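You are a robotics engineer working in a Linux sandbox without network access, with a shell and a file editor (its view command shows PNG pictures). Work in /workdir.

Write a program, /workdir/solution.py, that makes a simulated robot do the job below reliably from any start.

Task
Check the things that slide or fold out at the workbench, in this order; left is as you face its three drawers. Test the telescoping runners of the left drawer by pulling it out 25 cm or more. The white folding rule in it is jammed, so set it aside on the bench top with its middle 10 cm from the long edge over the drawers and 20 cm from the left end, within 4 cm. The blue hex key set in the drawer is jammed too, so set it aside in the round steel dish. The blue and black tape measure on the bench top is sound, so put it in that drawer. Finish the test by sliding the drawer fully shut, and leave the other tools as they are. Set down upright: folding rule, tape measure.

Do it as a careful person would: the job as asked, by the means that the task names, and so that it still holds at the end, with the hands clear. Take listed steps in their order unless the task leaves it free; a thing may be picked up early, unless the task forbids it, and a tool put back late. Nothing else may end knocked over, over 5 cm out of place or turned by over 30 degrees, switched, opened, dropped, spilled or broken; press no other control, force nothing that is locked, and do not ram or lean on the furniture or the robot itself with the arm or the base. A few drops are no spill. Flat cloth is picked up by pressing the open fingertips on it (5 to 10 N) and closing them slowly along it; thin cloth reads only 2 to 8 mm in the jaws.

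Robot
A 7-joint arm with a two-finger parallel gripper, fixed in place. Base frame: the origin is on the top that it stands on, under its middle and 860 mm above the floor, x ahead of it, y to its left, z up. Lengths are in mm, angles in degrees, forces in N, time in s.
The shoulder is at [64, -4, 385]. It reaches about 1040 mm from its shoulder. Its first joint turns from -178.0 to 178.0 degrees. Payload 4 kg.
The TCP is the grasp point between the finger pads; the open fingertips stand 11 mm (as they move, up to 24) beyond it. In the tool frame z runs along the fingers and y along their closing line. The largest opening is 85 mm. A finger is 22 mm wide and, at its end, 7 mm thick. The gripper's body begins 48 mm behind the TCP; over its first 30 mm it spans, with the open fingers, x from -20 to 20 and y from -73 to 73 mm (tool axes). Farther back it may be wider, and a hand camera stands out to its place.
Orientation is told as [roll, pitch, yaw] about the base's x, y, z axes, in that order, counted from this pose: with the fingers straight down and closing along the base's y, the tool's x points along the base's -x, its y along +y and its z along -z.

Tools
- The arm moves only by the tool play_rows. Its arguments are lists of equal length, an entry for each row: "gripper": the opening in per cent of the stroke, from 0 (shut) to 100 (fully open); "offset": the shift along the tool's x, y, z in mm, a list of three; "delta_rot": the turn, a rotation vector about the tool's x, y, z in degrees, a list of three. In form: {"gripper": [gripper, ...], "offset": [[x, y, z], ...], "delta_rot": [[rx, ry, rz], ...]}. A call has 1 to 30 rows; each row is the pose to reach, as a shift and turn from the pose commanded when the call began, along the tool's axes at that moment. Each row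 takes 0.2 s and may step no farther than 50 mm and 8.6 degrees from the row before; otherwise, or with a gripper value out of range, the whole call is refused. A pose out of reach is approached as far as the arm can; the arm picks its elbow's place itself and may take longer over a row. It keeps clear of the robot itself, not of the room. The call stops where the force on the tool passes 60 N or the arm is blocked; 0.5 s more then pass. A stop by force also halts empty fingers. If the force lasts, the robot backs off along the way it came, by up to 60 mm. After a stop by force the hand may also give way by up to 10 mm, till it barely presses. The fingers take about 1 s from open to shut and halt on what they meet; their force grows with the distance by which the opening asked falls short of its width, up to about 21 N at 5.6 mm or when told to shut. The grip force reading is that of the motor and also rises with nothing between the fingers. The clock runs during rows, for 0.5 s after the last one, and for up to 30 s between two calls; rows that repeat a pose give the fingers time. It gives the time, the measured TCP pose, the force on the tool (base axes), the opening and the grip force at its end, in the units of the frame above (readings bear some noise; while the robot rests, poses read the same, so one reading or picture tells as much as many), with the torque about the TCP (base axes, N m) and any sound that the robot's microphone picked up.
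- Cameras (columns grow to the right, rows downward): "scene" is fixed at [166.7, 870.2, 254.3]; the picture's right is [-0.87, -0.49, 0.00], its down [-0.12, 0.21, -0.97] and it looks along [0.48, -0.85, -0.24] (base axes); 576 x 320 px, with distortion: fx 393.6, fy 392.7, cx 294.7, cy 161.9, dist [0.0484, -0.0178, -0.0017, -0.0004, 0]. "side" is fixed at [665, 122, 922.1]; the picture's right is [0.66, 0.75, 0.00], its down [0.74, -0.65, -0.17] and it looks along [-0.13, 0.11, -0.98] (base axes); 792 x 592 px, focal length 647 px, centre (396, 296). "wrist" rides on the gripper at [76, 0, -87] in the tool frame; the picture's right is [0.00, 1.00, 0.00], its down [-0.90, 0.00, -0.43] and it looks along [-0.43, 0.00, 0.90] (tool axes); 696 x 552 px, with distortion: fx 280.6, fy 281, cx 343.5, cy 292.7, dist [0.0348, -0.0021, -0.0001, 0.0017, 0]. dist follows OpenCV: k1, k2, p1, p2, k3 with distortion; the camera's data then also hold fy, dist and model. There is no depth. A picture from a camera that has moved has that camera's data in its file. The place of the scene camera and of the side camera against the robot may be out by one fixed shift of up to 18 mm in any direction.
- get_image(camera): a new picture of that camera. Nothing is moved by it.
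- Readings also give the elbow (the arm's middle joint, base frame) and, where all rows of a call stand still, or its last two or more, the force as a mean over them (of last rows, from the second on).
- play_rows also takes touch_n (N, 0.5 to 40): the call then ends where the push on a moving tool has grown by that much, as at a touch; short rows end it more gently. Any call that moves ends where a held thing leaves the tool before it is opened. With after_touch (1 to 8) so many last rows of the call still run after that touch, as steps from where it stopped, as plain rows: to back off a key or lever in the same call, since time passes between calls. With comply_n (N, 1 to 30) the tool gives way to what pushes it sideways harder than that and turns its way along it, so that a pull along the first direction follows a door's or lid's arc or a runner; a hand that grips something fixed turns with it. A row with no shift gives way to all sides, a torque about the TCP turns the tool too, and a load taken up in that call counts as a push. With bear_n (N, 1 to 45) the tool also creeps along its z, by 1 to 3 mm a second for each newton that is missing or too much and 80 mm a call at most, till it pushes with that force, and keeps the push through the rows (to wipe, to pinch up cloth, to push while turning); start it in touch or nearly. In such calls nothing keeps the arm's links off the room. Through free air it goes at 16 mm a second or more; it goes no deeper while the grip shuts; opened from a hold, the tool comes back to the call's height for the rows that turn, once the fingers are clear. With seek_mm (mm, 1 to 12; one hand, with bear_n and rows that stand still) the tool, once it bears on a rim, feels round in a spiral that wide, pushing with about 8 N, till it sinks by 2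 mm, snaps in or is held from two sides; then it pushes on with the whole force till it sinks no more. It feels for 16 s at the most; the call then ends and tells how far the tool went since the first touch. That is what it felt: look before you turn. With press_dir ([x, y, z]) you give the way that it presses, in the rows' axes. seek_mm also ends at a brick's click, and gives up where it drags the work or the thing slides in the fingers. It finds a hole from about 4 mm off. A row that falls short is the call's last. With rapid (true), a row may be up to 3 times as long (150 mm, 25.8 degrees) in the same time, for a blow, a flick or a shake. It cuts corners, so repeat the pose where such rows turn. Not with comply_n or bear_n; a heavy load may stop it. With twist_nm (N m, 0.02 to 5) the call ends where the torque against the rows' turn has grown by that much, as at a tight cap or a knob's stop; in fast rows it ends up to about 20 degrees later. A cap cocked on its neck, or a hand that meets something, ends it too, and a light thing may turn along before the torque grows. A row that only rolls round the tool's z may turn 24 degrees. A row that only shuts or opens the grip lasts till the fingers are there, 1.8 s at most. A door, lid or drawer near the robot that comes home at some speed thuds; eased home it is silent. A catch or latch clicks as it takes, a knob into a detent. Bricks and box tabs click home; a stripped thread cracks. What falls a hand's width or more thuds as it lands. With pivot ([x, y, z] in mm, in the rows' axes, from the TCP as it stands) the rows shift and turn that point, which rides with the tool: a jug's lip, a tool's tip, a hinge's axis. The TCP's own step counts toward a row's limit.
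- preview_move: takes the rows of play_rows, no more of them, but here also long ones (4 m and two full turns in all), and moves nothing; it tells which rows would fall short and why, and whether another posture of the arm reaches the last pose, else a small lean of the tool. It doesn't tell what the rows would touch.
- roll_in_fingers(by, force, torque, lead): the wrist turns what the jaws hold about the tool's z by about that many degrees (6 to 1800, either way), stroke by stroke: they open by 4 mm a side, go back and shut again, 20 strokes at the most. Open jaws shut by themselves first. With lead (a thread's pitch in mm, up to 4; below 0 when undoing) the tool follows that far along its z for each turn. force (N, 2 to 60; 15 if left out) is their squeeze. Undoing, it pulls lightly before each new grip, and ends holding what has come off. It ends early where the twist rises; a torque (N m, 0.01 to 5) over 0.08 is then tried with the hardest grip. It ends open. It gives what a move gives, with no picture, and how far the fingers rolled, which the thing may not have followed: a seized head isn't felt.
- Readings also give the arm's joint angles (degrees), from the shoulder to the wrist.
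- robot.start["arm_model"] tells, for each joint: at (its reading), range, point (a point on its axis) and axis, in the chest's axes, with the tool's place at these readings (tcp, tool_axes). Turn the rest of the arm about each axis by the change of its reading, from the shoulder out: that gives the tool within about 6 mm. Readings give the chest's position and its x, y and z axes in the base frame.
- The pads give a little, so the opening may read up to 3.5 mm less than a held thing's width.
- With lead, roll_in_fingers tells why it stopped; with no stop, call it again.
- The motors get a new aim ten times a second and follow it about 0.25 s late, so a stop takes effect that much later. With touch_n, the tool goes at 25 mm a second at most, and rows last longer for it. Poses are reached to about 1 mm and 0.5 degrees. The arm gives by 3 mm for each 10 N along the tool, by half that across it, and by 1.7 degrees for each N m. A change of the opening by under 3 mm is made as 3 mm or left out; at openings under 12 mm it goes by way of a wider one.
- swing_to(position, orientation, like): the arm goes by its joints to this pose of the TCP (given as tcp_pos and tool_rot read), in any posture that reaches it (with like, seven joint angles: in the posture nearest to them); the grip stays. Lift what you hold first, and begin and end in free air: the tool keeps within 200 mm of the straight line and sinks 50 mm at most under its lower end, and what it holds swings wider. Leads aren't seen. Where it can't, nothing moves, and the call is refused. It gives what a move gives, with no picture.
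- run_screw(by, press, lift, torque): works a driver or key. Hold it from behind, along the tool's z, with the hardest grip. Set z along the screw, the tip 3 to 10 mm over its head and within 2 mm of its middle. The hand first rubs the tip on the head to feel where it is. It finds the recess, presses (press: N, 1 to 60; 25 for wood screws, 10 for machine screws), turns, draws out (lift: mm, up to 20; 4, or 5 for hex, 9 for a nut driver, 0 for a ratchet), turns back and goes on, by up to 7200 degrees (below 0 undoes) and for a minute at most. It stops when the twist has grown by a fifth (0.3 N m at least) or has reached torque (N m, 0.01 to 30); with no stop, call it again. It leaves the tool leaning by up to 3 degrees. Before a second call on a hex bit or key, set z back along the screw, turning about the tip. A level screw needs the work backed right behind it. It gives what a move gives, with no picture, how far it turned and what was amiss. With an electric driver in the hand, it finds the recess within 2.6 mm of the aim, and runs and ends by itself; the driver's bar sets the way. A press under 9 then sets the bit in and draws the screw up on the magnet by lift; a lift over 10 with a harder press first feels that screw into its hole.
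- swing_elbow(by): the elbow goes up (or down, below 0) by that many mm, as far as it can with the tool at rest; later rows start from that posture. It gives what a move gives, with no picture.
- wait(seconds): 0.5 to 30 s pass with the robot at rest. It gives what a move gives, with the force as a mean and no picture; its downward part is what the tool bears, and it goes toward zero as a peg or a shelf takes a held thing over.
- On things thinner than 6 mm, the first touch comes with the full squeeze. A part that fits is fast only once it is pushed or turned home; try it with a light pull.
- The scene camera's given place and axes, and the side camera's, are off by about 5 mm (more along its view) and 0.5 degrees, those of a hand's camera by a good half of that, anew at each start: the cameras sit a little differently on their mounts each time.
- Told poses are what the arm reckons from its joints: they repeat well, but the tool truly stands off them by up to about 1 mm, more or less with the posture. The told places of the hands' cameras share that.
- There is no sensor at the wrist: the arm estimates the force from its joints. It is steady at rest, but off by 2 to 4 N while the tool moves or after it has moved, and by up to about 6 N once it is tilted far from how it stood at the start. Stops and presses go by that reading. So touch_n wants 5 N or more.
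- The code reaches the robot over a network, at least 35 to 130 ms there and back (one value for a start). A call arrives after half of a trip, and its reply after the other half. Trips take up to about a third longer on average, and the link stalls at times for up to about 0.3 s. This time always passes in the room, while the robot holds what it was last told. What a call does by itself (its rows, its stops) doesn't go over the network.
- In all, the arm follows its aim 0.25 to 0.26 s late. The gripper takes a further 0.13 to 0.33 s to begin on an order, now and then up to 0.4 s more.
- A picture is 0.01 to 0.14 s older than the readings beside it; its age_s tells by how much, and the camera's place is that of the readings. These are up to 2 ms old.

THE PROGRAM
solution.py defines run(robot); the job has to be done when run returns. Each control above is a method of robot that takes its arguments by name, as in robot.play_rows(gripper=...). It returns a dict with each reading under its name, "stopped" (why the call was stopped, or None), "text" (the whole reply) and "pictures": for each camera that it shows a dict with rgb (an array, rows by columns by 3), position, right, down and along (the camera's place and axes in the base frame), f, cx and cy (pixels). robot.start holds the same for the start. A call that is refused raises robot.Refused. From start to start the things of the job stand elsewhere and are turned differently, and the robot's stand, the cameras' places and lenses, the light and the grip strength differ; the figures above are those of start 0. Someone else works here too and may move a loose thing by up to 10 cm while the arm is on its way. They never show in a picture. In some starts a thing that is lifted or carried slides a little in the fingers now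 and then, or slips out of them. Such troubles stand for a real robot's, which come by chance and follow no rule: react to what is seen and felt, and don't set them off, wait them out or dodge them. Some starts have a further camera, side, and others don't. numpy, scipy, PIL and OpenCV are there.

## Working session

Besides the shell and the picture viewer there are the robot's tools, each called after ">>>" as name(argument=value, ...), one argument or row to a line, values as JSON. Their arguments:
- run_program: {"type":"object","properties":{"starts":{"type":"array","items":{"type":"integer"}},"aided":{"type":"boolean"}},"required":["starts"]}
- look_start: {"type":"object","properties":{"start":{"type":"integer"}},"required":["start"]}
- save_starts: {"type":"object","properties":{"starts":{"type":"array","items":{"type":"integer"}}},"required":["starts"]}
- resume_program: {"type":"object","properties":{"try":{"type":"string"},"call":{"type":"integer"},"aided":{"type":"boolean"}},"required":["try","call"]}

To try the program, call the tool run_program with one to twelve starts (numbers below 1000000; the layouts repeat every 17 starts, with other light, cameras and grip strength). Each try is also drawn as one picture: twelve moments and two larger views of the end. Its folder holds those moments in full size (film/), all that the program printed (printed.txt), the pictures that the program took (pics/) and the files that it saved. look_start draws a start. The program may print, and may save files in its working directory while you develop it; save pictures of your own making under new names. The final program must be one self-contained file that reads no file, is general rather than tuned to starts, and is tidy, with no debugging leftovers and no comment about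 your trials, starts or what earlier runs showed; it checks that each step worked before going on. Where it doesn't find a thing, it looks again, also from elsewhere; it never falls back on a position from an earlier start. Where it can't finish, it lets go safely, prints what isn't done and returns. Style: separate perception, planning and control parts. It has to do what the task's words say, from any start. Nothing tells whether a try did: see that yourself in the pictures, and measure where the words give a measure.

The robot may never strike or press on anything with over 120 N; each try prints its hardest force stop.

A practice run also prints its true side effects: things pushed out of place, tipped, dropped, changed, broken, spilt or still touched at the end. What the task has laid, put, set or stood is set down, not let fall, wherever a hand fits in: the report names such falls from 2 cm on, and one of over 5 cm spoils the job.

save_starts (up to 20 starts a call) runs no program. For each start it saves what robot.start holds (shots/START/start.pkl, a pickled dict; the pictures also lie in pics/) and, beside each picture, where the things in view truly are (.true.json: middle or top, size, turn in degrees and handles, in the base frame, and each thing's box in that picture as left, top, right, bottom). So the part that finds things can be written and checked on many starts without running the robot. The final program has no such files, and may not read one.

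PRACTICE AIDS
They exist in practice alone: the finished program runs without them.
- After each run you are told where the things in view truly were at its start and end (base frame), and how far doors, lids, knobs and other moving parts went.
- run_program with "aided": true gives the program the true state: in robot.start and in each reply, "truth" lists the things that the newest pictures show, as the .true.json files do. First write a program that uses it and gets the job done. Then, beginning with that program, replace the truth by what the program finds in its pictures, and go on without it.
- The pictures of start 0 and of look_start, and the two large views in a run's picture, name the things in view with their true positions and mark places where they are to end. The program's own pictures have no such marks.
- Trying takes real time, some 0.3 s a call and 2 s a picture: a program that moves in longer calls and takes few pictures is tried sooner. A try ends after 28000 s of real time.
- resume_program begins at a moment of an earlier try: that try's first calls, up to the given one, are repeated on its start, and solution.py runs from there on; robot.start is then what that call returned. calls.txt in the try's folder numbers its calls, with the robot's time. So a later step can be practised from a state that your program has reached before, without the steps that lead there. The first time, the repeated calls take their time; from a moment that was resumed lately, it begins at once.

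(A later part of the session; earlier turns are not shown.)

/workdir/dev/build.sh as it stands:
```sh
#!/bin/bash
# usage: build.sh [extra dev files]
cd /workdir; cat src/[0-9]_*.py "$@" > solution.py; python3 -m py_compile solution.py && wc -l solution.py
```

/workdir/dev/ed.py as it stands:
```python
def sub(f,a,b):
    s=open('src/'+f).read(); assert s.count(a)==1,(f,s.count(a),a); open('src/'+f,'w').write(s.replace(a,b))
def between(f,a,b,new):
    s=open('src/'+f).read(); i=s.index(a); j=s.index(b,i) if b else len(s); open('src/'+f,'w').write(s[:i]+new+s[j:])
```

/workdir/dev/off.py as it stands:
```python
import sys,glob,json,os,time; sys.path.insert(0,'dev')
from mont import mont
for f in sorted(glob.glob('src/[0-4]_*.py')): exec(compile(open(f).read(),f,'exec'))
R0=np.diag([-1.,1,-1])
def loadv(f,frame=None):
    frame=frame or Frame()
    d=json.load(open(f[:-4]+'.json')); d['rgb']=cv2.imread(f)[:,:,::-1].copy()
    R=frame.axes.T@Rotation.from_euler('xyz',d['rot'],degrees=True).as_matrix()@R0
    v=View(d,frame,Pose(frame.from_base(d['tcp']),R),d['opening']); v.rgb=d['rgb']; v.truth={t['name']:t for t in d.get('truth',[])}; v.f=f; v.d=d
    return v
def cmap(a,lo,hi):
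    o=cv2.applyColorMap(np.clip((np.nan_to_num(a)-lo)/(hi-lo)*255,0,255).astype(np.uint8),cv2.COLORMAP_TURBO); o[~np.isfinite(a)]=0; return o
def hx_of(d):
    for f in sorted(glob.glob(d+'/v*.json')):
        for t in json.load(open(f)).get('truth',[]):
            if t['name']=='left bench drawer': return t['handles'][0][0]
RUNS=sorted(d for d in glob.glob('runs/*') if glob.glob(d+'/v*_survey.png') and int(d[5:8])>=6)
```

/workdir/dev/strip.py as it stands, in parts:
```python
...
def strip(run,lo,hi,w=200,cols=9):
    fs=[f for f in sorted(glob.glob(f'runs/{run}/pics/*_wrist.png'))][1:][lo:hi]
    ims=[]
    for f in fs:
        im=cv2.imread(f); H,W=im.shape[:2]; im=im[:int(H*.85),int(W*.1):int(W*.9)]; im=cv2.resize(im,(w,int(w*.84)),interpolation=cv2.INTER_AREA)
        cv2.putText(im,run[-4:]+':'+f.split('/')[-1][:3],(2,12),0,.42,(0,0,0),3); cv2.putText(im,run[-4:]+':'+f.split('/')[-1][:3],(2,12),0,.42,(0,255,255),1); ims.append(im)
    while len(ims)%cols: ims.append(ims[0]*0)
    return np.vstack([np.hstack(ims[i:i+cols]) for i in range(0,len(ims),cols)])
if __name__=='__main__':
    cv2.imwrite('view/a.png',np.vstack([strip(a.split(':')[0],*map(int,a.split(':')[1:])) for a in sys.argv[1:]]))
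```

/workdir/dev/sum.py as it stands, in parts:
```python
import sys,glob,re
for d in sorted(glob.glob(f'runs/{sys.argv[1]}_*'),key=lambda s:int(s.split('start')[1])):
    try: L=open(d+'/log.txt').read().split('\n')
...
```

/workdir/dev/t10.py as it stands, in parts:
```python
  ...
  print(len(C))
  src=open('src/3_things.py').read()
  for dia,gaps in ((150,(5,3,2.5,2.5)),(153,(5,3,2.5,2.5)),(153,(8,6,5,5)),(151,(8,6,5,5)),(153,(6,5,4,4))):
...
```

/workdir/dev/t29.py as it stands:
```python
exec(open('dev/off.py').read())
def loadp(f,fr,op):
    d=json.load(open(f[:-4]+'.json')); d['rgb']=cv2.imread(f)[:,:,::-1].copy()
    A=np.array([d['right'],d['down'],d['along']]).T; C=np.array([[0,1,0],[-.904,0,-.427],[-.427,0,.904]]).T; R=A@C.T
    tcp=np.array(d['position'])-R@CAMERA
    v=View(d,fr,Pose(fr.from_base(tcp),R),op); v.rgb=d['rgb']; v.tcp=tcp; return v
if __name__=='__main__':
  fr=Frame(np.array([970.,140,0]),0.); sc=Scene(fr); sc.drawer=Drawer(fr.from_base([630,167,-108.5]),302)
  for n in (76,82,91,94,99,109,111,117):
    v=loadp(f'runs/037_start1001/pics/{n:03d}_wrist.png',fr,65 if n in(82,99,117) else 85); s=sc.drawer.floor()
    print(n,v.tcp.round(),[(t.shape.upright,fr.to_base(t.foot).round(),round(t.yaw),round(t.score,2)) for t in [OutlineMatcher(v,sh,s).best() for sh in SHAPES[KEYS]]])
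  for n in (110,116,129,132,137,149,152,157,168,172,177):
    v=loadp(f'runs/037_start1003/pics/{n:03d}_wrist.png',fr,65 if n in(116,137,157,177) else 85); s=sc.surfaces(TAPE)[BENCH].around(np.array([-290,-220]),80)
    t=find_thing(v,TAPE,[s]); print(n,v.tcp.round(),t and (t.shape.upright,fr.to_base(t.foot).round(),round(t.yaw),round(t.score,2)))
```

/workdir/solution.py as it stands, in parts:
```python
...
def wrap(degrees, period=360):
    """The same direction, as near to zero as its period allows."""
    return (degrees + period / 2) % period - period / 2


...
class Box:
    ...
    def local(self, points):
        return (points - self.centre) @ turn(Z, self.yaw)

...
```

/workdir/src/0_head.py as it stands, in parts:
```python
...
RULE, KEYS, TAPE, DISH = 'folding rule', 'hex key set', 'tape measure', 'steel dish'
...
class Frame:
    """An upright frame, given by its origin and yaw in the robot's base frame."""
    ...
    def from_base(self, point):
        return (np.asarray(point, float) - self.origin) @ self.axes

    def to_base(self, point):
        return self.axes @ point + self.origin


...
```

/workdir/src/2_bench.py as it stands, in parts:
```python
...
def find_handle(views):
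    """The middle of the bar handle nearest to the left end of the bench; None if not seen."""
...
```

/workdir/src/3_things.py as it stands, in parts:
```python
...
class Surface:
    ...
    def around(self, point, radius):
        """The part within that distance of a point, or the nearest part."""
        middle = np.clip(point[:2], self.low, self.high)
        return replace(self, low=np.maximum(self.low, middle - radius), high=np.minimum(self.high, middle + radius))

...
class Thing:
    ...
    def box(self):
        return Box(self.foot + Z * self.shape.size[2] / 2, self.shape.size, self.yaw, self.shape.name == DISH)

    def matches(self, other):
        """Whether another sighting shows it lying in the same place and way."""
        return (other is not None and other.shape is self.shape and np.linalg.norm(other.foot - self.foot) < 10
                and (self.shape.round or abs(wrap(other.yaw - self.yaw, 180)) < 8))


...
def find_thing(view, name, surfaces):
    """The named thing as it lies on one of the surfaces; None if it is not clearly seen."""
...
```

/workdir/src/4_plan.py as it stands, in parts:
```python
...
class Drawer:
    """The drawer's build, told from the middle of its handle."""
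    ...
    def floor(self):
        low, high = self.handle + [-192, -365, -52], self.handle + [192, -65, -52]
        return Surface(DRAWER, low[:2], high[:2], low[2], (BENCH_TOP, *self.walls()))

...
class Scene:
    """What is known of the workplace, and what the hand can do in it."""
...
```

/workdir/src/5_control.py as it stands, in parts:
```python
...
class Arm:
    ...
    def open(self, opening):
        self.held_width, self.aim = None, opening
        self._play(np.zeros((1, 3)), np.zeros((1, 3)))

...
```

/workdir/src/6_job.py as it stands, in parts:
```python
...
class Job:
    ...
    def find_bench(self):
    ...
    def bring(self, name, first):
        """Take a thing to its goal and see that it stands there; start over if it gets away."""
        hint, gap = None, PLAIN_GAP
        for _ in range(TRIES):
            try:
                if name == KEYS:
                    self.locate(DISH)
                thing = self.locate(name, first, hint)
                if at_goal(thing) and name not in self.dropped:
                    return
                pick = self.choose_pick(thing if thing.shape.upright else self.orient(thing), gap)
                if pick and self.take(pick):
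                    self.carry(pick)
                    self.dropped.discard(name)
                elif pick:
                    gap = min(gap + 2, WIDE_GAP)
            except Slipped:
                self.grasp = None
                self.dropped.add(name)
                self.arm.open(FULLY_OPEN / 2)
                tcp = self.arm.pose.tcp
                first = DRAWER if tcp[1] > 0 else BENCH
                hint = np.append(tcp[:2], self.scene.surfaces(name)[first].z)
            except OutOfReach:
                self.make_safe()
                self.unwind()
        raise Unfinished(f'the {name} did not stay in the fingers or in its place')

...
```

```bash
cd /workdir && cat > dev/t30.py <<'E'
__name__='x'; exec(open('dev/t29.py').read())
fr0=Frame(); vs=[loadp(f'runs/037_start1001/pics/{n}',fr0,85) for n in sorted(os.listdir('runs/037_start1001/pics')) if n.endswith('wrist.png') and 0<int(n[:3])<15]
fr=find_bench(vs[:2]); print(fr,len(vs))
h=find_handle([loadp(f'runs/037_start1001/pics/{n}',fr,85) for n in sorted(os.listdir('runs/037_start1001/pics')) if n.endswith('wrist.png') and 0<int(n[:3])<30][3:5]); print(fr.to_base(h))
sc=Scene(fr); sc.drawer=Drawer(h,302)
for n in (76,82,91,94,99,109,111,117):
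    v=loadp(f'runs/037_start1001/pics/{n:03d}_wrist.png',fr,65 if n in(82,99,117) else 85); out=[]
    for dx in (0,1,2,3):
        s=sc.drawer.floor().around(fr.from_base([495+dx,338+dx/2,-160]),120); t=find_thing(v,KEYS,[s]); out.append((t.shape.upright,fr.to_base(t.foot)[:2].round().tolist(),round(t.yaw),round(float(t.score),2)))
    print(n,out)
E
python3 dev/t30.py; sed -n '64,104p' runs/037_start1001/calls.txt | awk '{printf "%s:%s%s ",$1,$2,($4=="get_image"?"P":"")}'
```

```text
Frame(origin=array([957.59982928, 139.15218708,   0.        ]), yaw=np.float64(-0.20000000000000018)) 4
[ 624.14593904  169.0130485  -109.77898751]
76 [(True, [494.0, 338.0], -2, 0.89), (True, [494.0, 338.0], -2, 0.89), (True, [494.0, 338.0], -2, 0.9), (True, [494.0, 338.0], -2, 0.9)]
82 [(True, [484.0, 340.0], 0, 0.78), (True, [498.0, 340.0], 1, 0.81), (True, [494.0, 340.0], 3, 0.86), (True, [495.0, 340.0], 1, 0.84)]
91 [(True, [494.0, 339.0], 2, 0.89), (True, [495.0, 337.0], 0, 0.89), (True, [494.0, 339.0], 2, 0.89), (True, [495.0, 337.0], 0, 0.9)]
94 [(True, [496.0, 338.0], 1, 0.93), (True, [496.0, 338.0], 0, 0.93), (True, [496.0, 338.0], 1, 0.93), (True, [496.0, 338.0], 0, 0.93)]
99 [(True, [484.0, 339.0], 0, 0.8), (True, [483.0, 340.0], -2, 0.8), (True, [494.0, 339.0], 3, 0.85), (True, [495.0, 340.0], 1, 0.84)]
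109 [(True, [496.0, 337.0], 0, 0.9), (True, [495.0, 340.0], 2, 0.89), (True, [495.0, 340.0], 2, 0.89), (True, [495.0, 339.0], -2, 0.89)]
111 [(True, [495.0, 339.0], -2, 0.89), (True, [493.0, 340.0], 2, 0.89), (True, [495.0, 339.0], -2, 0.89), (True, [496.0, 339.0], -2, 0.89)]
117 [(True, [496.0, 340.0], 3, 0.85), (True, [494.0, 340.0], 2, 0.87), (True, [495.0, 340.0], 3, 0.85), (True, [494.0, 340.0], 2, 0.87)]
64:95.0 65:96.3 66:97.6 67:97.7P 68:99.7 69:101.0 70:103.4 71:104.6 72:104.7P 73:107.0 74:108.6 75:108.6P 76:109.6 77:109.7P 78:110.7 79:112.2 80:113.4 81:114.8 82:114.8P 83:116.8 84:118.1 85:120.5 86:121.7 87:121.8P 88:124.9 89:126.6 90:126.6P 91:128.4 92:128.4P 93:129.6 94:131.2 95:132.4 96:133.8 97:133.8P 98:137.1 99:138.6 100:139.3 101:140.1 102:142.9 103:146.8 104:146.8P 
```

```bash
cd /workdir && python3 - <<'E'
import sys; sys.path.insert(0,'dev')
from ed import *
sub('3_things.py',"""        return (other is not None and other.shape is self.shape and np.linalg.norm(other.foot - self.foot) < 10
                and (self.shape.round or abs(wrap(other.yaw - self.yaw, 180)) < 8))
""","""        if other is None or other.shape is not self.shape or other.on != self.on:
            return False
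        along, across, _ = np.abs(self.box.local(other.foot))
        return along < 15 and across < 10 and (self.shape.round or abs(wrap(other.yaw - self.yaw, 180)) < 8)
""")
sub('6_job.py',"""            except Slipped:
                self.grasp = None
                self.dropped.add(name)
""","""            except Slipped:
                print(f'The {name} slipped out of the fingers; looking for it.')
                self.grasp = None
                self.dropped.add(name)
""")
E
dev/build.sh; awk 'length>120{print FILENAME": "FNR}' solution.py; cp solution.py dev/final_v2.py
```

```text
1363 solution.py
```

>>> run_program(
  starts=[2013,2014,2015,2016,2017,2018,2019,2020,2021,2022,2025,2026],
)

```text
start 2013: the program ran to its end; ended at 267 s after 170 calls; force stops 0; side effects: none; picture: runs/039_start2013/film.png
truly, at the start (base frame, mm): left bench drawer middle [630.0, -66.0, -130.0], slid to 0.0 (shut 0.0, open 330.0); workbench top [170.0, -245.0, 0.0], turned 180.0 degrees; steel parts dish middle [520.0, 0.0, 21.0], turned 180.0 degrees; tape measure middle [680.0, -80.0, 33.0], turned 180.0 degrees; short perch rail middle [260.0, -185.0, 19.0], turned -179.0 degrees
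truly, at the end (base frame, mm): left bench drawer middle [630.0, -66.0, -130.0], slid to -0.0 (shut 0.0, open 330.0); folding rule middle [770.0, 35.0, 17.0], turned -180.0 degrees; workbench top [170.0, -245.0, 0.0], turned 180.0 degrees; hex key set middle [520.0, -4.0, 28.0], turned -180.0 degrees; steel parts dish middle [520.0, 0.0, 21.0], turned 180.0 degrees; tape measure middle [564.0, -17.0, -128.0], turned 180.0 degrees
truly, parts that move: left bench drawer slides from 0 (shut) to 330 (open) mm: 0 at the start, 0 to 297.4 on the way, -0 at the end; right nail slides from 0 (shut) to 24 (open) mm: 0 at the start, 0 to 0 on the way, 0 at the end; left nail slides from 0 (shut) to 24 (open) mm: 0 at the start, 0 to 0 on the way, 0 at the end; right screw slides from 0 (shut) to 28 (open) mm: 0 at the start, 0 to 0 on the way, 0 at the end; drill direction switch slides from 0 (shut) to 8 (open) mm: 0 at the start, 0 to 0 on the way, 0 at the end; drill chuck turns from 0 (shut) to 360 (open) degrees: 0 at the start, 0 to 0 on the way, 0 at the end; drill trigger slides from 0 (shut) to 8 (open) mm: -0 at the start, -0 to -0 on the way, -0 at the end; middle bench drawer slides from 0 (shut) to 330 (open) mm: 0 at the start, 0 to 0 on the way, 0 at the end
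The hex key set slipped out of the fingers; looking for it.

start 2014: the program ran to its end; ended at 231 s after 150 calls; force stops 0; side effects: none; picture: runs/039_start2014/film.png
truly, at the start (base frame, mm): left bench drawer middle [630.0, -66.0, -130.0], slid to 0.0 (shut 0.0, open 330.0); steel parts dish middle [520.0, 0.0, 21.0], turned 180.0 degrees; tape measure middle [680.0, -80.0, 33.0], turned 180.0 degrees
truly, at the end (base frame, mm): left bench drawer middle [630.0, -66.0, -130.0], slid to 0.0 (shut 0.0, open 330.0); folding rule middle [771.0, 38.0, 17.0], turned -180.0 degrees; hex key set middle [525.0, 2.0, 28.0], turned 180.0 degrees; steel parts dish middle [520.0, 0.0, 21.0], turned 180.0 degrees; tape measure middle [557.0, -18.0, -128.0], turned 180.0 degrees
truly, parts that move: left bench drawer slides from 0 (shut) to 330 (open) mm: 0 at the start, 0 to 301.1 on the way, 0 at the end; right nail slides from 0 (shut) to 24 (open) mm: 0 at the start, 0 to 0 on the way, 0 at the end; left nail slides from 0 (shut) to 24 (open) mm: 0 at the start, 0 to 0 on the way, 0 at the end; right screw slides from 0 (shut) to 28 (open) mm: 0 at the start, 0 to 0 on the way, 0 at the end; drill chuck turns from 0 (shut) to 360 (open) degrees: 0 at the start, 0 to 0 on the way, 0 at the end; drill trigger slides from 0 (shut) to 8 (open) mm: -0 at the start, -0 to -0 on the way, -0 at the end; middle bench drawer slides from 0 (shut) to 330 (open) mm: 0 at the start, 0 to 0 on the way, 0 at the end

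start 2015: the program ran to its end; ended at 232 s after 149 calls; force stops 0; side effects: none; picture: runs/039_start2015/film.png
truly, at the start (base frame, mm): left bench drawer middle [630.0, -66.0, -130.0], slid to 0.0 (shut 0.0, open 330.0); steel parts dish middle [520.0, 0.0, 21.0], turned 180.0 degrees; tape measure middle [680.0, -80.0, 33.0], turned 180.0 degrees; drill direction switch middle [617.0, -424.0, 140.0], slid to 0.0 (shut 0.0, open 8.0); marking pencil middle [481.0, -300.0, 4.0], turned 176.0 degrees; drill trigger middle [589.0, -432.0, 121.0], slid to -0.0 (shut 0.0, open 8.0); right nail middle [738.0, -362.0, 82.0], slid to 0.0 (shut 0.0, open 24.0); perch foot with nails middle [760.0, -280.0, 34.0], turned -90.0 degrees; cordless drill middle [604.0, -429.0, 96.0], turned -172.0 degrees; short perch rail middle [260.0, -185.0, 19.0], turned -179.0 degrees; perch foot with screws middle [890.0, -280.0, 34.0], turned -90.0 degrees; sanding block middle [270.0, -335.0, 15.0], turned 174.0 degrees; wing nut middle [320.0, -430.0, 10.0], turned 180.0 degrees
truly, at the end (base frame, mm): left bench drawer middle [630.0, -66.0, -130.0], slid to 0.0 (shut 0.0, open 330.0); folding rule middle [768.0, 40.0, 17.0], turned -180.0 degrees; hex key set middle [518.0, 1.0, 28.0], turned -180.0 degrees; steel parts dish middle [520.0, 0.0, 21.0], turned 180.0 degrees; tape measure middle [560.0, -16.0, -128.0], turned 180.0 degrees
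truly, parts that move: left bench drawer slides from 0 (shut) to 330 (open) mm: 0 at the start, 0 to 299.2 on the way, 0 at the end; drill direction switch slides from 0 (shut) to 8 (open) mm: 0 at the start, 0 to 0 on the way, 0 at the end; drill trigger slides from 0 (shut) to 8 (open) mm: -0 at the start, -0 to -0 on the way, -0 at the end; right nail slides from 0 (shut) to 24 (open) mm: 0 at the start, 0 to 0 on the way, 0 at the end; left nail slides from 0 (shut) to 24 (open) mm: 0 at the start, 0 to 0 on the way, 0 at the end; right screw slides from 0 (shut) to 28 (open) mm: 0 at the start, 0 to 0 on the way, 0 at the end; middle bench drawer slides from 0 (shut) to 330 (open) mm: 0 at the start, 0 to 0 on the way, 0 at the end

start 2016: the program ran to its end; ended at 247 s after 151 calls; force stops 0; side effects: none; picture: runs/039_start2016/film.png
truly, at the start (base frame, mm): left bench drawer middle [630.0, -66.0, -130.0], slid to 0.0 (shut 0.0, open 330.0); workbench top [170.0, -245.0, 0.0], turned 180.0 degrees; steel parts dish middle [520.0, 0.0, 21.0], turned 180.0 degrees; tape measure middle [680.0, -80.0, 33.0], turned 180.0 degrees
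truly, at the end (base frame, mm): left bench drawer middle [630.0, -66.0, -130.0], slid to -0.0 (shut 0.0, open 330.0); folding rule middle [771.0, 47.0, 17.0], turned -180.0 degrees; workbench top [170.0, -245.0, 0.0], turned 180.0 degrees; hex key set middle [525.0, 6.0, 28.0], turned -180.0 degrees; steel parts dish middle [520.0, 0.0, 21.0], turned 180.0 degrees; tape measure middle [558.0, -37.0, -128.0], turned -180.0 degrees
truly, parts that move: left bench drawer slides from 0 (shut) to 330 (open) mm: 0 at the start, 0 to 302.4 on the way, -0 at the end; right nail slides from 0 (shut) to 24 (open) mm: 0 at the start, 0 to 0 on the way, 0 at the end; left nail slides from 0 (shut) to 24 (open) mm: 0 at the start, 0 to 0 on the way, 0 at the end; right screw slides from 0 (shut) to 28 (open) mm: 0 at the start, 0 to 0 on the way, 0 at the end; drill chuck turns from 0 (shut) to 360 (open) degrees: 0 at the start, 0 to 0 on the way, 0 at the end; drill trigger slides from 0 (shut) to 8 (open) mm: -0 at the start, -0 to -0 on the way, -0 at the end; middle bench drawer slides from 0 (shut) to 330 (open) mm: 0 at the start, 0 to 0 on the way, 0 at the end

start 2017: the program ran to its end; ended at 333 s after 224 calls; force stops 0; side effects: none; picture: runs/039_start2017/film.png
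truly, at the start (base frame, mm): left bench drawer middle [630.0, -66.0, -130.0], slid to 0.0 (shut 0.0, open 330.0); workbench top [170.0, -245.0, 0.0], turned 180.0 degrees; steel parts dish middle [520.0, 0.0, 21.0], turned 180.0 degrees; tape measure middle [680.0, -80.0, 33.0], turned 180.0 degrees; short perch rail middle [260.0, -185.0, 19.0], turned -179.0 degrees
truly, at the end (base frame, mm): left bench drawer middle [630.0, -66.0, -130.0], slid to 0.0 (shut 0.0, open 330.0); folding rule middle [771.0, 41.0, 17.0], turned 178.0 degrees; workbench top [170.0, -245.0, 0.0], turned 180.0 degrees; hex key set middle [520.0, 1.0, 28.0], turned -180.0 degrees; steel parts dish middle [520.0, 0.0, 21.0], turned 180.0 degrees; tape measure middle [563.0, -17.0, -128.0], turned -180.0 degrees
truly, parts that move: left bench drawer slides from 0 (shut) to 330 (open) mm: 0 at the start, 0 to 295.2 on the way, 0 at the end; right nail slides from 0 (shut) to 24 (open) mm: 0 at the start, 0 to 0 on the way, 0 at the end; left nail slides from 0 (shut) to 24 (open) mm: 0 at the start, 0 to 0 on the way, 0 at the end; right screw slides from 0 (shut) to 28 (open) mm: 0 at the start, 0 to 0 on the way, 0 at the end; drill chuck turns from 0 (shut) to 360 (open) degrees: 0 at the start, 0 to 0 on the way, 0 at the end; left screw slides from 0 (shut) to 28 (open) mm: 0 at the start, 0 to 0 on the way, 0 at the end; middle bench drawer slides from 0 (shut) to 330 (open) mm: 0 at the start, 0 to 0 on the way, 0 at the end
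The folding rule slipped out of the fingers; looking for it.
The tape measure slipped out of the fingers; looking for it.
The tape measure slipped out of the fingers; looking for it.

start 2018: the program ran to its end; ended at 235 s after 150 calls; force stops 0; side effects: none; picture: runs/039_start2018/film.png
truly, at the start (base frame, mm): left bench drawer middle [630.0, -66.0, -130.0], slid to 0.0 (shut 0.0, open 330.0); workbench top [170.0, -245.0, 0.0], turned 180.0 degrees; steel parts dish middle [520.0, 0.0, 21.0], turned 180.0 degrees; tape measure middle [680.0, -80.0, 33.0], turned 180.0 degrees
truly, at the end (base frame, mm): left bench drawer middle [630.0, -66.0, -130.0], slid to -0.0 (shut 0.0, open 330.0); folding rule middle [773.0, 39.0, 17.0], turned -180.0 degrees; workbench top [170.0, -245.0, 0.0], turned 180.0 degrees; hex key set middle [521.0, 1.0, 28.0], turned -180.0 degrees; steel parts dish middle [520.0, 0.0, 21.0], turned 180.0 degrees; tape measure middle [559.0, -17.0, -128.0], turned 180.0 degrees
truly, parts that move: left bench drawer slides from 0 (shut) to 330 (open) mm: 0 at the start, 0 to 300.5 on the way, -0 at the end; right nail slides from 0 (shut) to 24 (open) mm: 0 at the start, 0 to 0 on the way, 0 at the end; left nail slides from 0 (shut) to 24 (open) mm: 0 at the start, 0 to 0 on the way, 0 at the end; right screw slides from 0 (shut) to 28 (open) mm: 0 at the start, 0 to 0 on the way, 0 at the end; drill chuck turns from 0 (shut) to 360 (open) degrees: 0 at the start, 0 to 0 on the way, 0 at the end; drill trigger slides from 0 (shut) to 8 (open) mm: -0 at the start, -0 to -0 on the way, -0 at the end; middle bench drawer slides from 0 (shut) to 330 (open) mm: 0 at the start, 0 to 0 on the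 way, 0 at the end

start 2019: the program ran to its end; ended at 239 s after 151 calls; force stops 0; side effects: none; picture: runs/039_start2019/film.png
truly, at the start (base frame, mm): left bench drawer middle [630.0, -66.0, -130.0], slid to 0.0 (shut 0.0, open 330.0); steel parts dish middle [520.0, 0.0, 21.0], turned 180.0 degrees; tape measure middle [680.0, -80.0, 33.0], turned 180.0 degrees
truly, at the end (base frame, mm): left bench drawer middle [630.0, -66.0, -130.0], slid to 0.0 (shut 0.0, open 330.0); folding rule middle [766.0, 41.0, 17.0], turned 180.0 degrees; hex key set middle [525.0, 3.0, 28.0], turned 180.0 degrees; steel parts dish middle [520.0, 0.0, 21.0], turned 180.0 degrees; tape measure middle [557.0, -36.0, -128.0], turned 180.0 degrees
truly, parts that move: left bench drawer slides from 0 (shut) to 330 (open) mm: 0 at the start, 0 to 299 on the way, 0 at the end; right nail slides from 0 (shut) to 24 (open) mm: 0 at the start, 0 to 0 on the way, 0 at the end; left nail slides from 0 (shut) to 24 (open) mm: 0 at the start, 0 to 0 on the way, 0 at the end; right screw slides from 0 (shut) to 28 (open) mm: 0 at the start, 0 to 0 on the way, 0 at the end; drill chuck turns from 0 (shut) to 360 (open) degrees: 0 at the start, 0 to 0 on the way, 0 at the end; drill trigger slides from 0 (shut) to 8 (open) mm: -0 at the start, -0 to -0 on the way, -0 at the end; middle bench drawer slides from 0 (shut) to 330 (open) mm: 0 at the start, 0 to 0 on the way, 0 at the end

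start 2020: the program ran to its end; ended at 253 s after 152 calls; force stops 0; side effects: none; picture: runs/039_start2020/film.png
truly, at the start (base frame, mm): left bench drawer middle [580.0, -66.0, -130.0], slid to 0.0 (shut 0.0, open 330.0); steel parts dish middle [470.0, 0.0, 21.0], turned 180.0 degrees; tape measure middle [630.0, -80.0, 33.0], turned 180.0 degrees; perch foot with nails middle [710.0, -280.0, 34.0], turned -90.0 degrees; drill direction switch middle [567.0, -424.0, 140.0], slid to 0.0 (shut 0.0, open 8.0); right nail middle [688.0, -362.0, 82.0], slid to 0.0 (shut 0.0, open 24.0); marking pencil middle [431.0, -300.0, 4.0], turned 176.0 degrees; drill trigger middle [539.0, -432.0, 121.0], slid to -0.0 (shut 0.0, open 8.0); drill chuck middle [470.0, -441.0, 165.0], turned to 0.0 degrees (shut 0.0, open 360.0); cordless drill middle [554.0, -429.0, 96.0], turned -172.0 degrees; left nail middle [732.0, -362.0, 82.0], slid to 0.0 (shut 0.0, open 24.0); perch foot with screws middle [840.0, -280.0, 34.0], turned -90.0 degrees; short perch rail middle [210.0, -185.0, 19.0], turned -179.0 degrees; sanding block middle [220.0, -335.0, 15.0], turned 174.0 degrees
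truly, at the end (base frame, mm): left bench drawer middle [580.0, -66.0, -130.0], slid to -0.0 (shut 0.0, open 330.0); folding rule middle [723.0, 34.0, 17.0], turned -180.0 degrees; hex key set middle [471.0, -2.0, 28.0], turned -180.0 degrees; steel parts dish middle [470.0, 0.0, 21.0], turned -180.0 degrees; tape measure middle [510.0, -16.0, -128.0], turned -180.0 degrees
truly, parts that move: left bench drawer slides from 0 (shut) to 330 (open) mm: 0 at the start, 0 to 299.7 on the way, -0 at the end; drill direction switch slides from 0 (shut) to 8 (open) mm: 0 at the start, 0 to 0 on the way, 0 at the end; right nail slides from 0 (shut) to 24 (open) mm: 0 at the start, 0 to 0 on the way, 0 at the end; drill trigger slides from 0 (shut) to 8 (open) mm: -0 at the start, -0 to -0 on the way, -0 at the end; drill chuck turns from 0 (shut) to 360 (open) degrees: 0 at the start, 0 to 0 on the way, 0 at the end; left nail slides from 0 (shut) to 24 (open) mm: 0 at the start, 0 to 0 on the way, 0 at the end; right screw slides from 0 (shut) to 28 (open) mm: 0 at the start, 0 to 0 on the way, 0 at the end; left screw slides from 0 (shut) to 28 (open) mm: 0 at the start, 0 to 0 on the way, 0 at the end

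start 2021: the program ran to its end; ended at 238 s after 152 calls; force stops 0; side effects: none; picture: runs/039_start2021/film.png
truly, at the start (base frame, mm): left bench drawer middle [630.0, -66.0, -130.0], slid to 0.0 (shut 0.0, open 330.0); workbench top [170.0, -245.0, 0.0], turned 180.0 degrees; steel parts dish middle [520.0, 0.0, 21.0], turned 180.0 degrees; tape measure middle [680.0, -80.0, 33.0], turned 180.0 degrees; perch foot with nails middle [760.0, -280.0, 34.0], turned -90.0 degrees; right nail middle [738.0, -362.0, 82.0], slid to 0.0 (shut 0.0, open 24.0); marking pencil middle [481.0, -300.0, 4.0], turned 176.0 degrees; left nail middle [782.0, -362.0, 82.0], slid to 0.0 (shut 0.0, open 24.0); drill trigger middle [589.0, -432.0, 121.0], slid to -0.0 (shut 0.0, open 8.0); cordless drill middle [604.0, -429.0, 96.0], turned -172.0 degrees; drill chuck middle [520.0, -441.0, 165.0], turned to 0.0 degrees (shut 0.0, open 360.0); perch foot with screws middle [890.0, -280.0, 34.0], turned -90.0 degrees; short perch rail middle [260.0, -185.0, 19.0], turned -179.0 degrees
truly, at the end (base frame, mm): left bench drawer middle [630.0, -66.0, -130.0], slid to -0.0 (shut 0.0, open 330.0); folding rule middle [770.0, 40.0, 17.0], turned -180.0 degrees; workbench top [170.0, -245.0, 0.0], turned 180.0 degrees; hex key set middle [520.0, 2.0, 28.0], turned -180.0 degrees; steel parts dish middle [520.0, 0.0, 21.0], turned -180.0 degrees; tape measure middle [561.0, -16.0, -128.0], turned 180.0 degrees
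truly, parts that move: left bench drawer slides from 0 (shut) to 330 (open) mm: 0 at the start, 0 to 299.5 on the way, -0 at the end; right nail slides from 0 (shut) to 24 (open) mm: 0 at the start, 0 to 0 on the way, 0 at the end; left nail slides from 0 (shut) to 24 (open) mm: 0 at the start, 0 to 0 on the way, 0 at the end; drill trigger slides from 0 (shut) to 8 (open) mm: -0 at the start, -0 to -0 on the way, -0 at the end; drill chuck turns from 0 (shut) to 360 (open) degrees: 0 at the start, 0 to 0 on the way, 0 at the end; right screw slides from 0 (shut) to 28 (open) mm: 0 at the start, 0 to 0 on the way, 0 at the end; middle bench drawer slides from 0 (shut) to 330 (open) mm: 0 at the start, 0 to 0 on the way, 0 at the end

start 2022: the program ran to its end; ended at 253 s after 151 calls; force stops 0; side effects: none; picture: runs/039_start2022/film.png
truly, at the start (base frame, mm): left bench drawer middle [580.0, -66.0, -130.0], slid to 0.0 (shut 0.0, open 330.0); steel parts dish middle [470.0, 0.0, 21.0], turned 180.0 degrees; tape measure middle [630.0, -80.0, 33.0], turned 180.0 degrees; short perch rail middle [210.0, -185.0, 19.0], turned -179.0 degrees
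truly, at the end (base frame, mm): left bench drawer middle [580.0, -66.0, -130.0], slid to 0.0 (shut 0.0, open 330.0); folding rule middle [717.0, 38.0, 17.0], turned 180.0 degrees; hex key set middle [472.0, 0.0, 28.0], turned 180.0 degrees; steel parts dish middle [470.0, 0.0, 21.0], turned 180.0 degrees; tape measure middle [512.0, -17.0, -128.0], turned 180.0 degrees
truly, parts that move: left bench drawer slides from 0 (shut) to 330 (open) mm: 0 at the start, 0 to 298.3 on the way, 0 at the end; right nail slides from 0 (shut) to 24 (open) mm: 0 at the start, 0 to 0 on the way, 0 at the end; left nail slides from 0 (shut) to 24 (open) mm: 0 at the start, 0 to 0 on the way, 0 at the end; right screw slides from 0 (shut) to 28 (open) mm: 0 at the start, 0 to 0 on the way, 0 at the end; left screw slides from 0 (shut) to 28 (open) mm: 0 at the start, 0 to 0 on the way, 0 at the end; drill chuck turns from 0 (shut) to 360 (open) degrees: 0 at the start, 0 to 0 on the way, 0 at the end; drill trigger slides from 0 (shut) to 8 (open) mm: -0 at the start, -0 to -0 on the way, -0 at the end; middle bench drawer slides from 0 (shut) to 330 (open) mm: 0 at the start, 0 to 0 on the way, 0 at the end

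start 2025: the program ran to its end; ended at 235 s after 150 calls; force stops 0; side effects: none; picture: runs/039_start2025/film.png
truly, at the start (base frame, mm): left bench drawer middle [580.0, -66.0, -130.0], slid to 0.0 (shut 0.0, open 330.0); workbench top [120.0, -245.0, 0.0], turned 180.0 degrees; steel parts dish middle [470.0, 0.0, 21.0], turned 180.0 degrees; tape measure middle [630.0, -80.0, 33.0], turned 180.0 degrees
truly, at the end (base frame, mm): left bench drawer middle [580.0, -66.0, -130.0], slid to -0.0 (shut 0.0, open 330.0); folding rule middle [721.0, 36.0, 17.0], turned 180.0 degrees; workbench top [120.0, -245.0, 0.0], turned 180.0 degrees; hex key set middle [473.0, 1.0, 28.0], turned 180.0 degrees; steel parts dish middle [470.0, 0.0, 21.0], turned 180.0 degrees; tape measure middle [511.0, -17.0, -128.0], turned 179.0 degrees
truly, parts that move: left bench drawer slides from 0 (shut) to 330 (open) mm: 0 at the start, 0 to 301.8 on the way, -0 at the end; right nail slides from 0 (shut) to 24 (open) mm: 0 at the start, 0 to 0 on the way, 0 at the end; left nail slides from 0 (shut) to 24 (open) mm: 0 at the start, 0 to 0 on the way, 0 at the end; right screw slides from 0 (shut) to 28 (open) mm: 0 at the start, 0 to 0 on the way, 0 at the end; left screw slides from 0 (shut) to 28 (open) mm: 0 at the start, 0 to 0 on the way, 0 at the end; middle bench drawer slides from 0 (shut) to 330 (open) mm: 0 at the start, 0 to 0 on the way, 0 at the end

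start 2026: the program ran to its end; ended at 230 s after 150 calls; force stops 0; side effects: none; picture: runs/039_start2026/film.png
truly, at the start (base frame, mm): left bench drawer middle [680.0, -66.0, -130.0], slid to 0.0 (shut 0.0, open 330.0); steel parts dish middle [570.0, 0.0, 21.0], turned 180.0 degrees; tape measure middle [730.0, -80.0, 33.0], turned 180.0 degrees; marking pencil middle [531.0, -300.0, 4.0], turned 176.0 degrees; short perch rail middle [310.0, -185.0, 19.0], turned -179.0 degrees; drill chuck middle [569.0, -442.0, 165.0], turned to 0.0 degrees (shut 0.0, open 360.0); drill direction switch middle [667.0, -424.0, 140.0], slid to 0.0 (shut 0.0, open 8.0); drill trigger middle [638.0, -432.0, 121.0], slid to -0.0 (shut 0.0, open 8.0); cordless drill middle [654.0, -430.0, 96.0], turned -172.0 degrees; sanding block middle [320.0, -335.0, 15.0], turned 174.0 degrees; perch foot with nails middle [810.0, -280.0, 34.0], turned -90.0 degrees; wing nut middle [370.0, -430.0, 10.0], turned 180.0 degrees
truly, at the end (base frame, mm): left bench drawer middle [680.0, -66.0, -130.0], slid to -0.0 (shut 0.0, open 330.0); folding rule middle [816.0, 44.0, 17.0], turned 180.0 degrees; hex key set middle [566.0, 5.0, 28.0], turned -180.0 degrees; steel parts dish middle [570.0, 0.0, 21.0], turned 180.0 degrees; tape measure middle [612.0, -37.0, -128.0], turned 180.0 degrees
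truly, parts that move: left bench drawer slides from 0 (shut) to 330 (open) mm: 0 at the start, 0 to 301.9 on the way, -0 at the end; drill chuck turns from 0 (shut) to 360 (open) degrees: 0 at the start, 0 to 0 on the way, 0 at the end; drill direction switch slides from 0 (shut) to 8 (open) mm: 0 at the start, 0 to 0 on the way, 0 at the end; drill trigger slides from 0 (shut) to 8 (open) mm: -0 at the start, -0 to -0 on the way, -0 at the end; right nail slides from 0 (shut) to 24 (open) mm: 0 at the start, 0 to 0 on the way, 0 at the end; left nail slides from 0 (shut) to 24 (open) mm: 0 at the start, 0 to 0 on the way, 0 at the end; middle bench drawer slides from 0 (shut) to 330 (open) mm: 0 at the start, 0 to 0 on the way, 0 at the end
```

```bash
cd /workdir && cat > dev/endviews.py <<'E'
import sys,glob,cv2,numpy as np
cols=[]
for d in sorted(glob.glob(f'runs/{sys.argv[1]}_*')):
    fs=sorted(glob.glob(d+'/pics/*_wrist.png')); fs=[f for f in fs if 'end' not in f]
    col=[]
    for k in (-6,-4,-3,-1):
        im=cv2.imread(fs[k]); H,W=im.shape[:2]
        im=im[int(H*.2):int(H*.75),int(W*.36):int(W*.64)] if k!=-1 else im[:int(H*.9),int(W*.25):int(W*.71)]
        col.append(cv2.resize(im,(150,232),interpolation=cv2.INTER_AREA))
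    c=np.vstack(col); cv2.putText(c,d[-4:],(2,14),0,.5,(0,0,0),3); cv2.putText(c,d[-4:],(2,14),0,.5,(0,255,255),1); cols.append(c)
cv2.imwrite('view/a.png',np.hstack(cols))
E
python3 dev/endviews.py 039; ls runs/039_start2017/pics | tail -8; cmp solution.py runs/039_start2017/solution.py && echo same
```

```text
227_wrist.json
227_wrist.png
230_wrist.json
230_wrist.png
256_wrist.json
256_wrist.png
258_wrist.json
258_wrist.png
same
```

View /workdir/view/a.png

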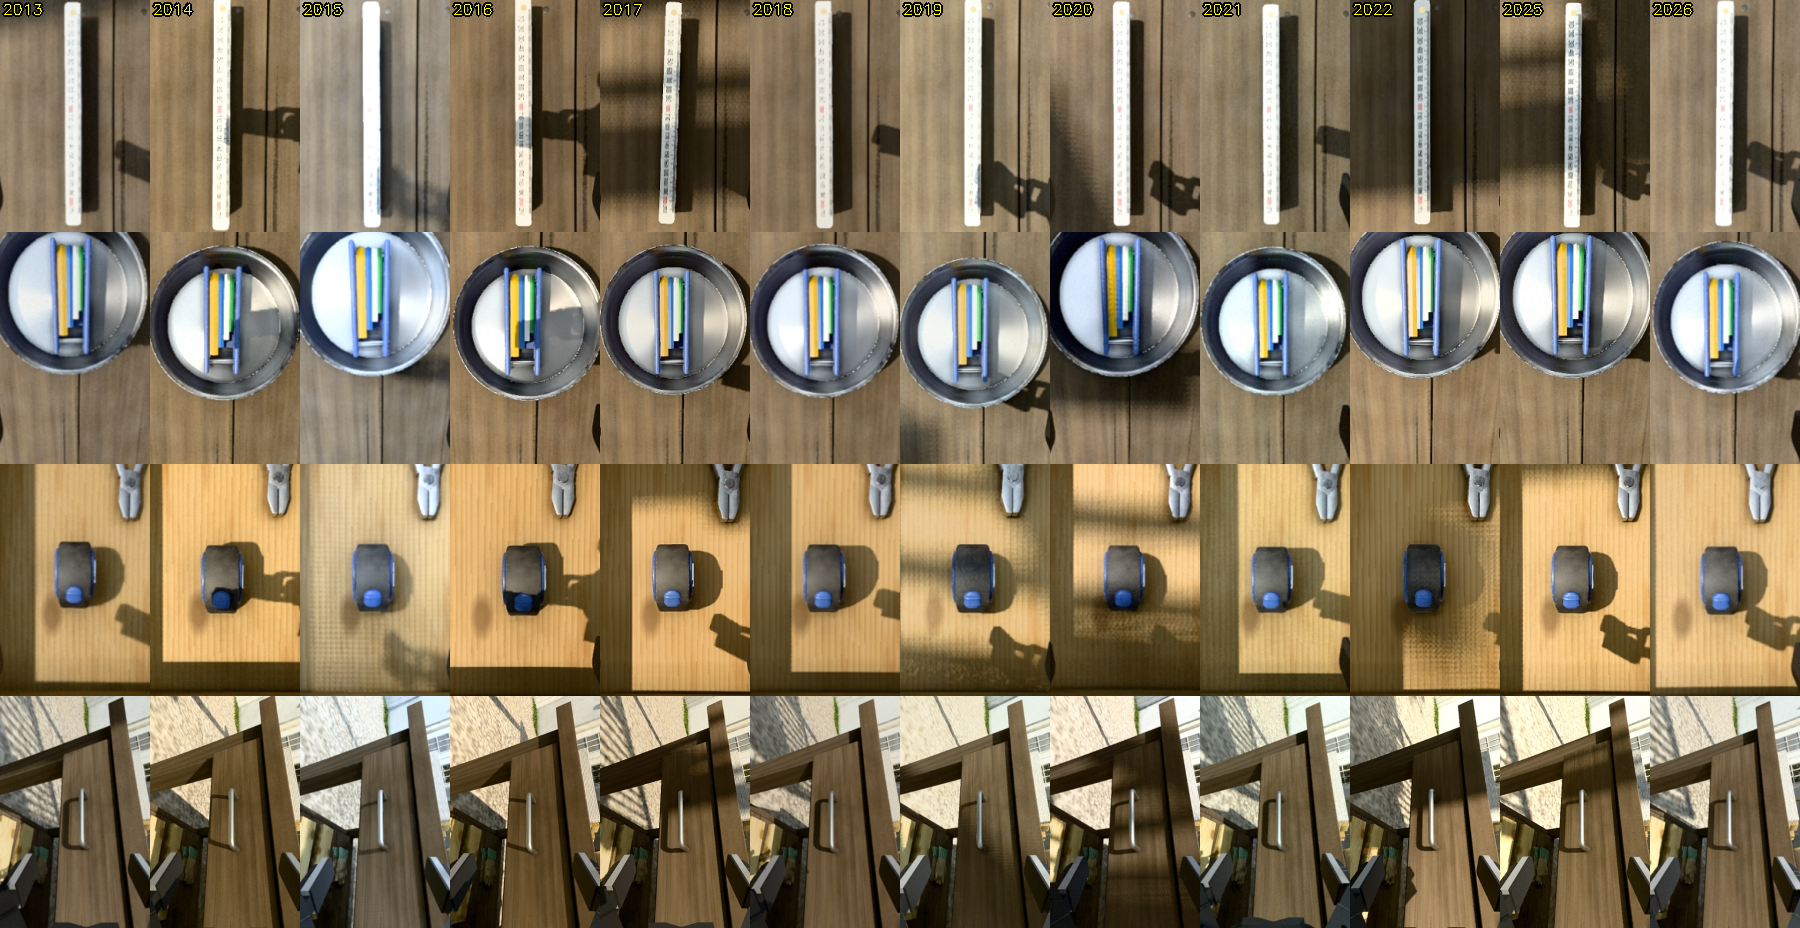

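```bash
cd /workdir && python3 dev/endviews.py 037; cmp solution.py dev/final_v2.py && echo "final file = tested file"; grep -nE "^(import|from) |print\(|truth|imwrite|pickle|json|_LOG" solution.py; grep -nE "^\s*#" solution.py | grep -v -- "-----"; diff dev/final_v1.py solution.py
```

```text
final file = tested file
8:from contextlib import suppress
9:from copy import copy
10:from dataclasses import dataclass, field, replace
11:from functools import cache
12:from itertools import product
14:import cv2
15:import numpy as np
16:from scipy.spatial.transform import Rotation
1295:                print(f'The {name} slipped out of the fingers; looking for it.')
1363:        print(f'Not done: {what} ({trouble}).')
138:# Perception
514:# Planning
890:# Control
1007:# The job
1026:    # Getting about and looking
1121:    # The bench and the drawer
1209:    # Picking up and setting down
1322:    # The steps
1355:        # The second round finds the things in their places, or mends what has changed meanwhile.
394,395c394,397
<         return (other is not None and other.shape is self.shape and np.linalg.norm(other.foot - self.foot) < 10
<                 and (self.shape.round or abs(wrap(other.yaw - self.yaw, 180)) < 8))
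---
>         if other is None or other.shape is not self.shape or other.on != self.on:
>             return False
>         along, across, _ = np.abs(self.box.local(other.foot))
>         return along < 15 and across < 10 and (self.shape.round or abs(wrap(other.yaw - self.yaw, 180)) < 8)
1292a1295
>                 print(f'The {name} slipped out of the fingers; looking for it.')
```

View /workdir/view/a.png

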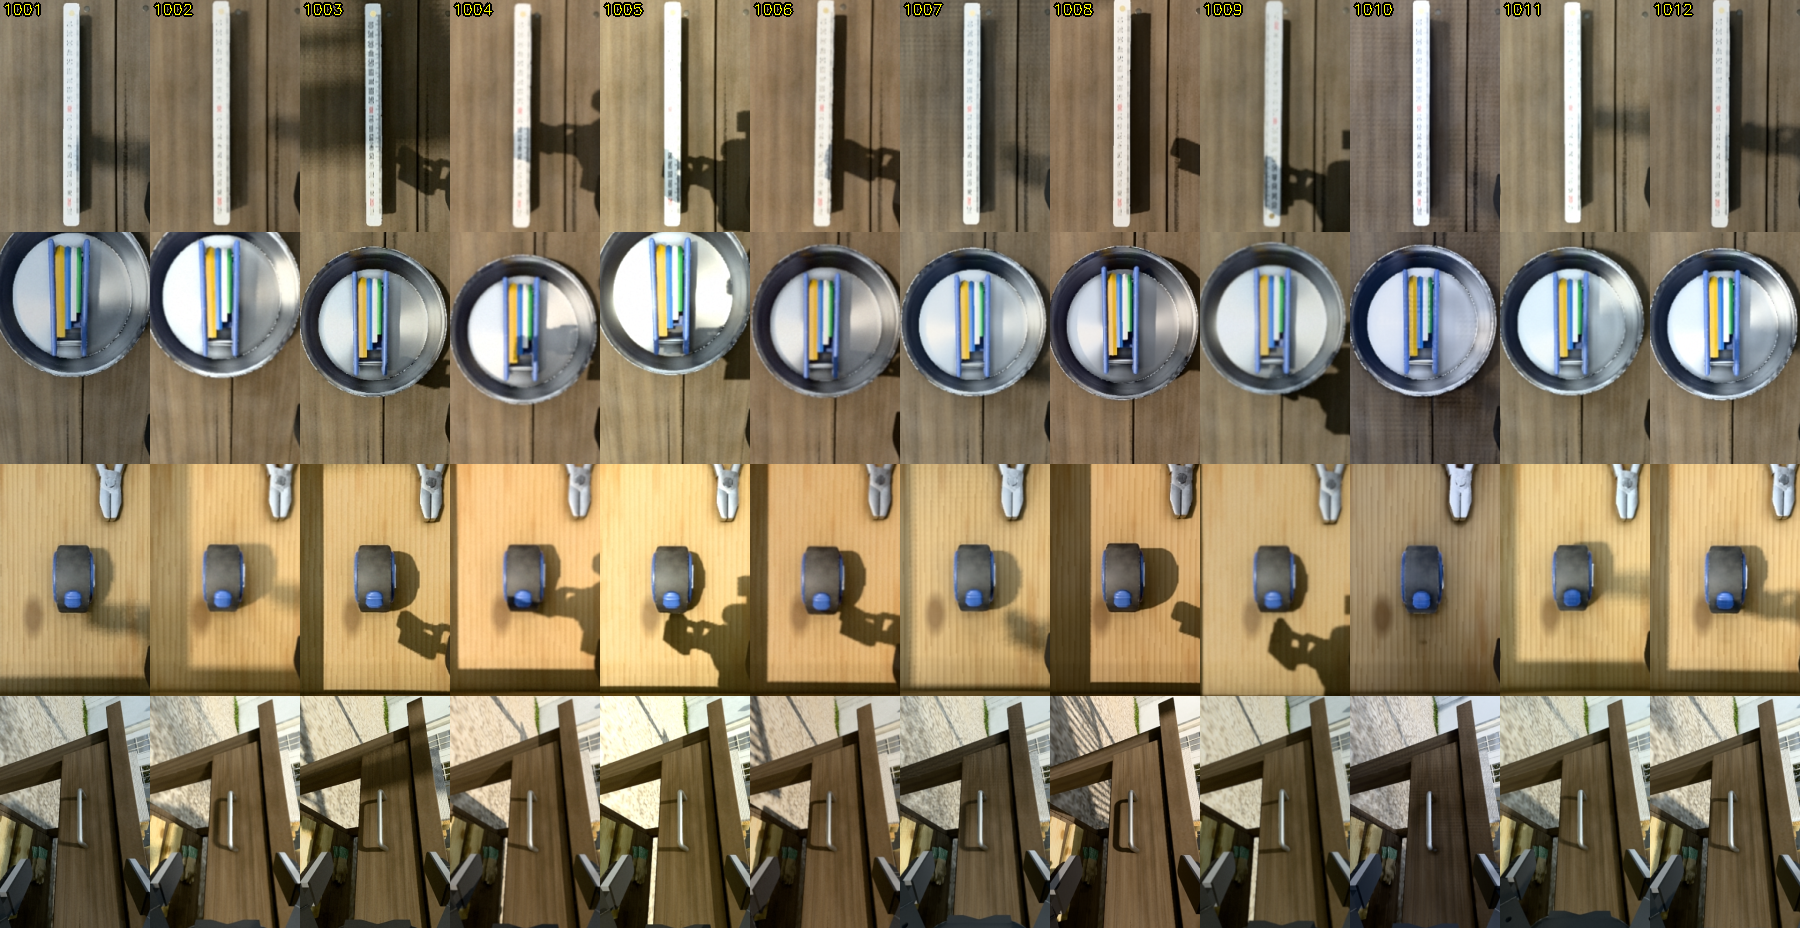

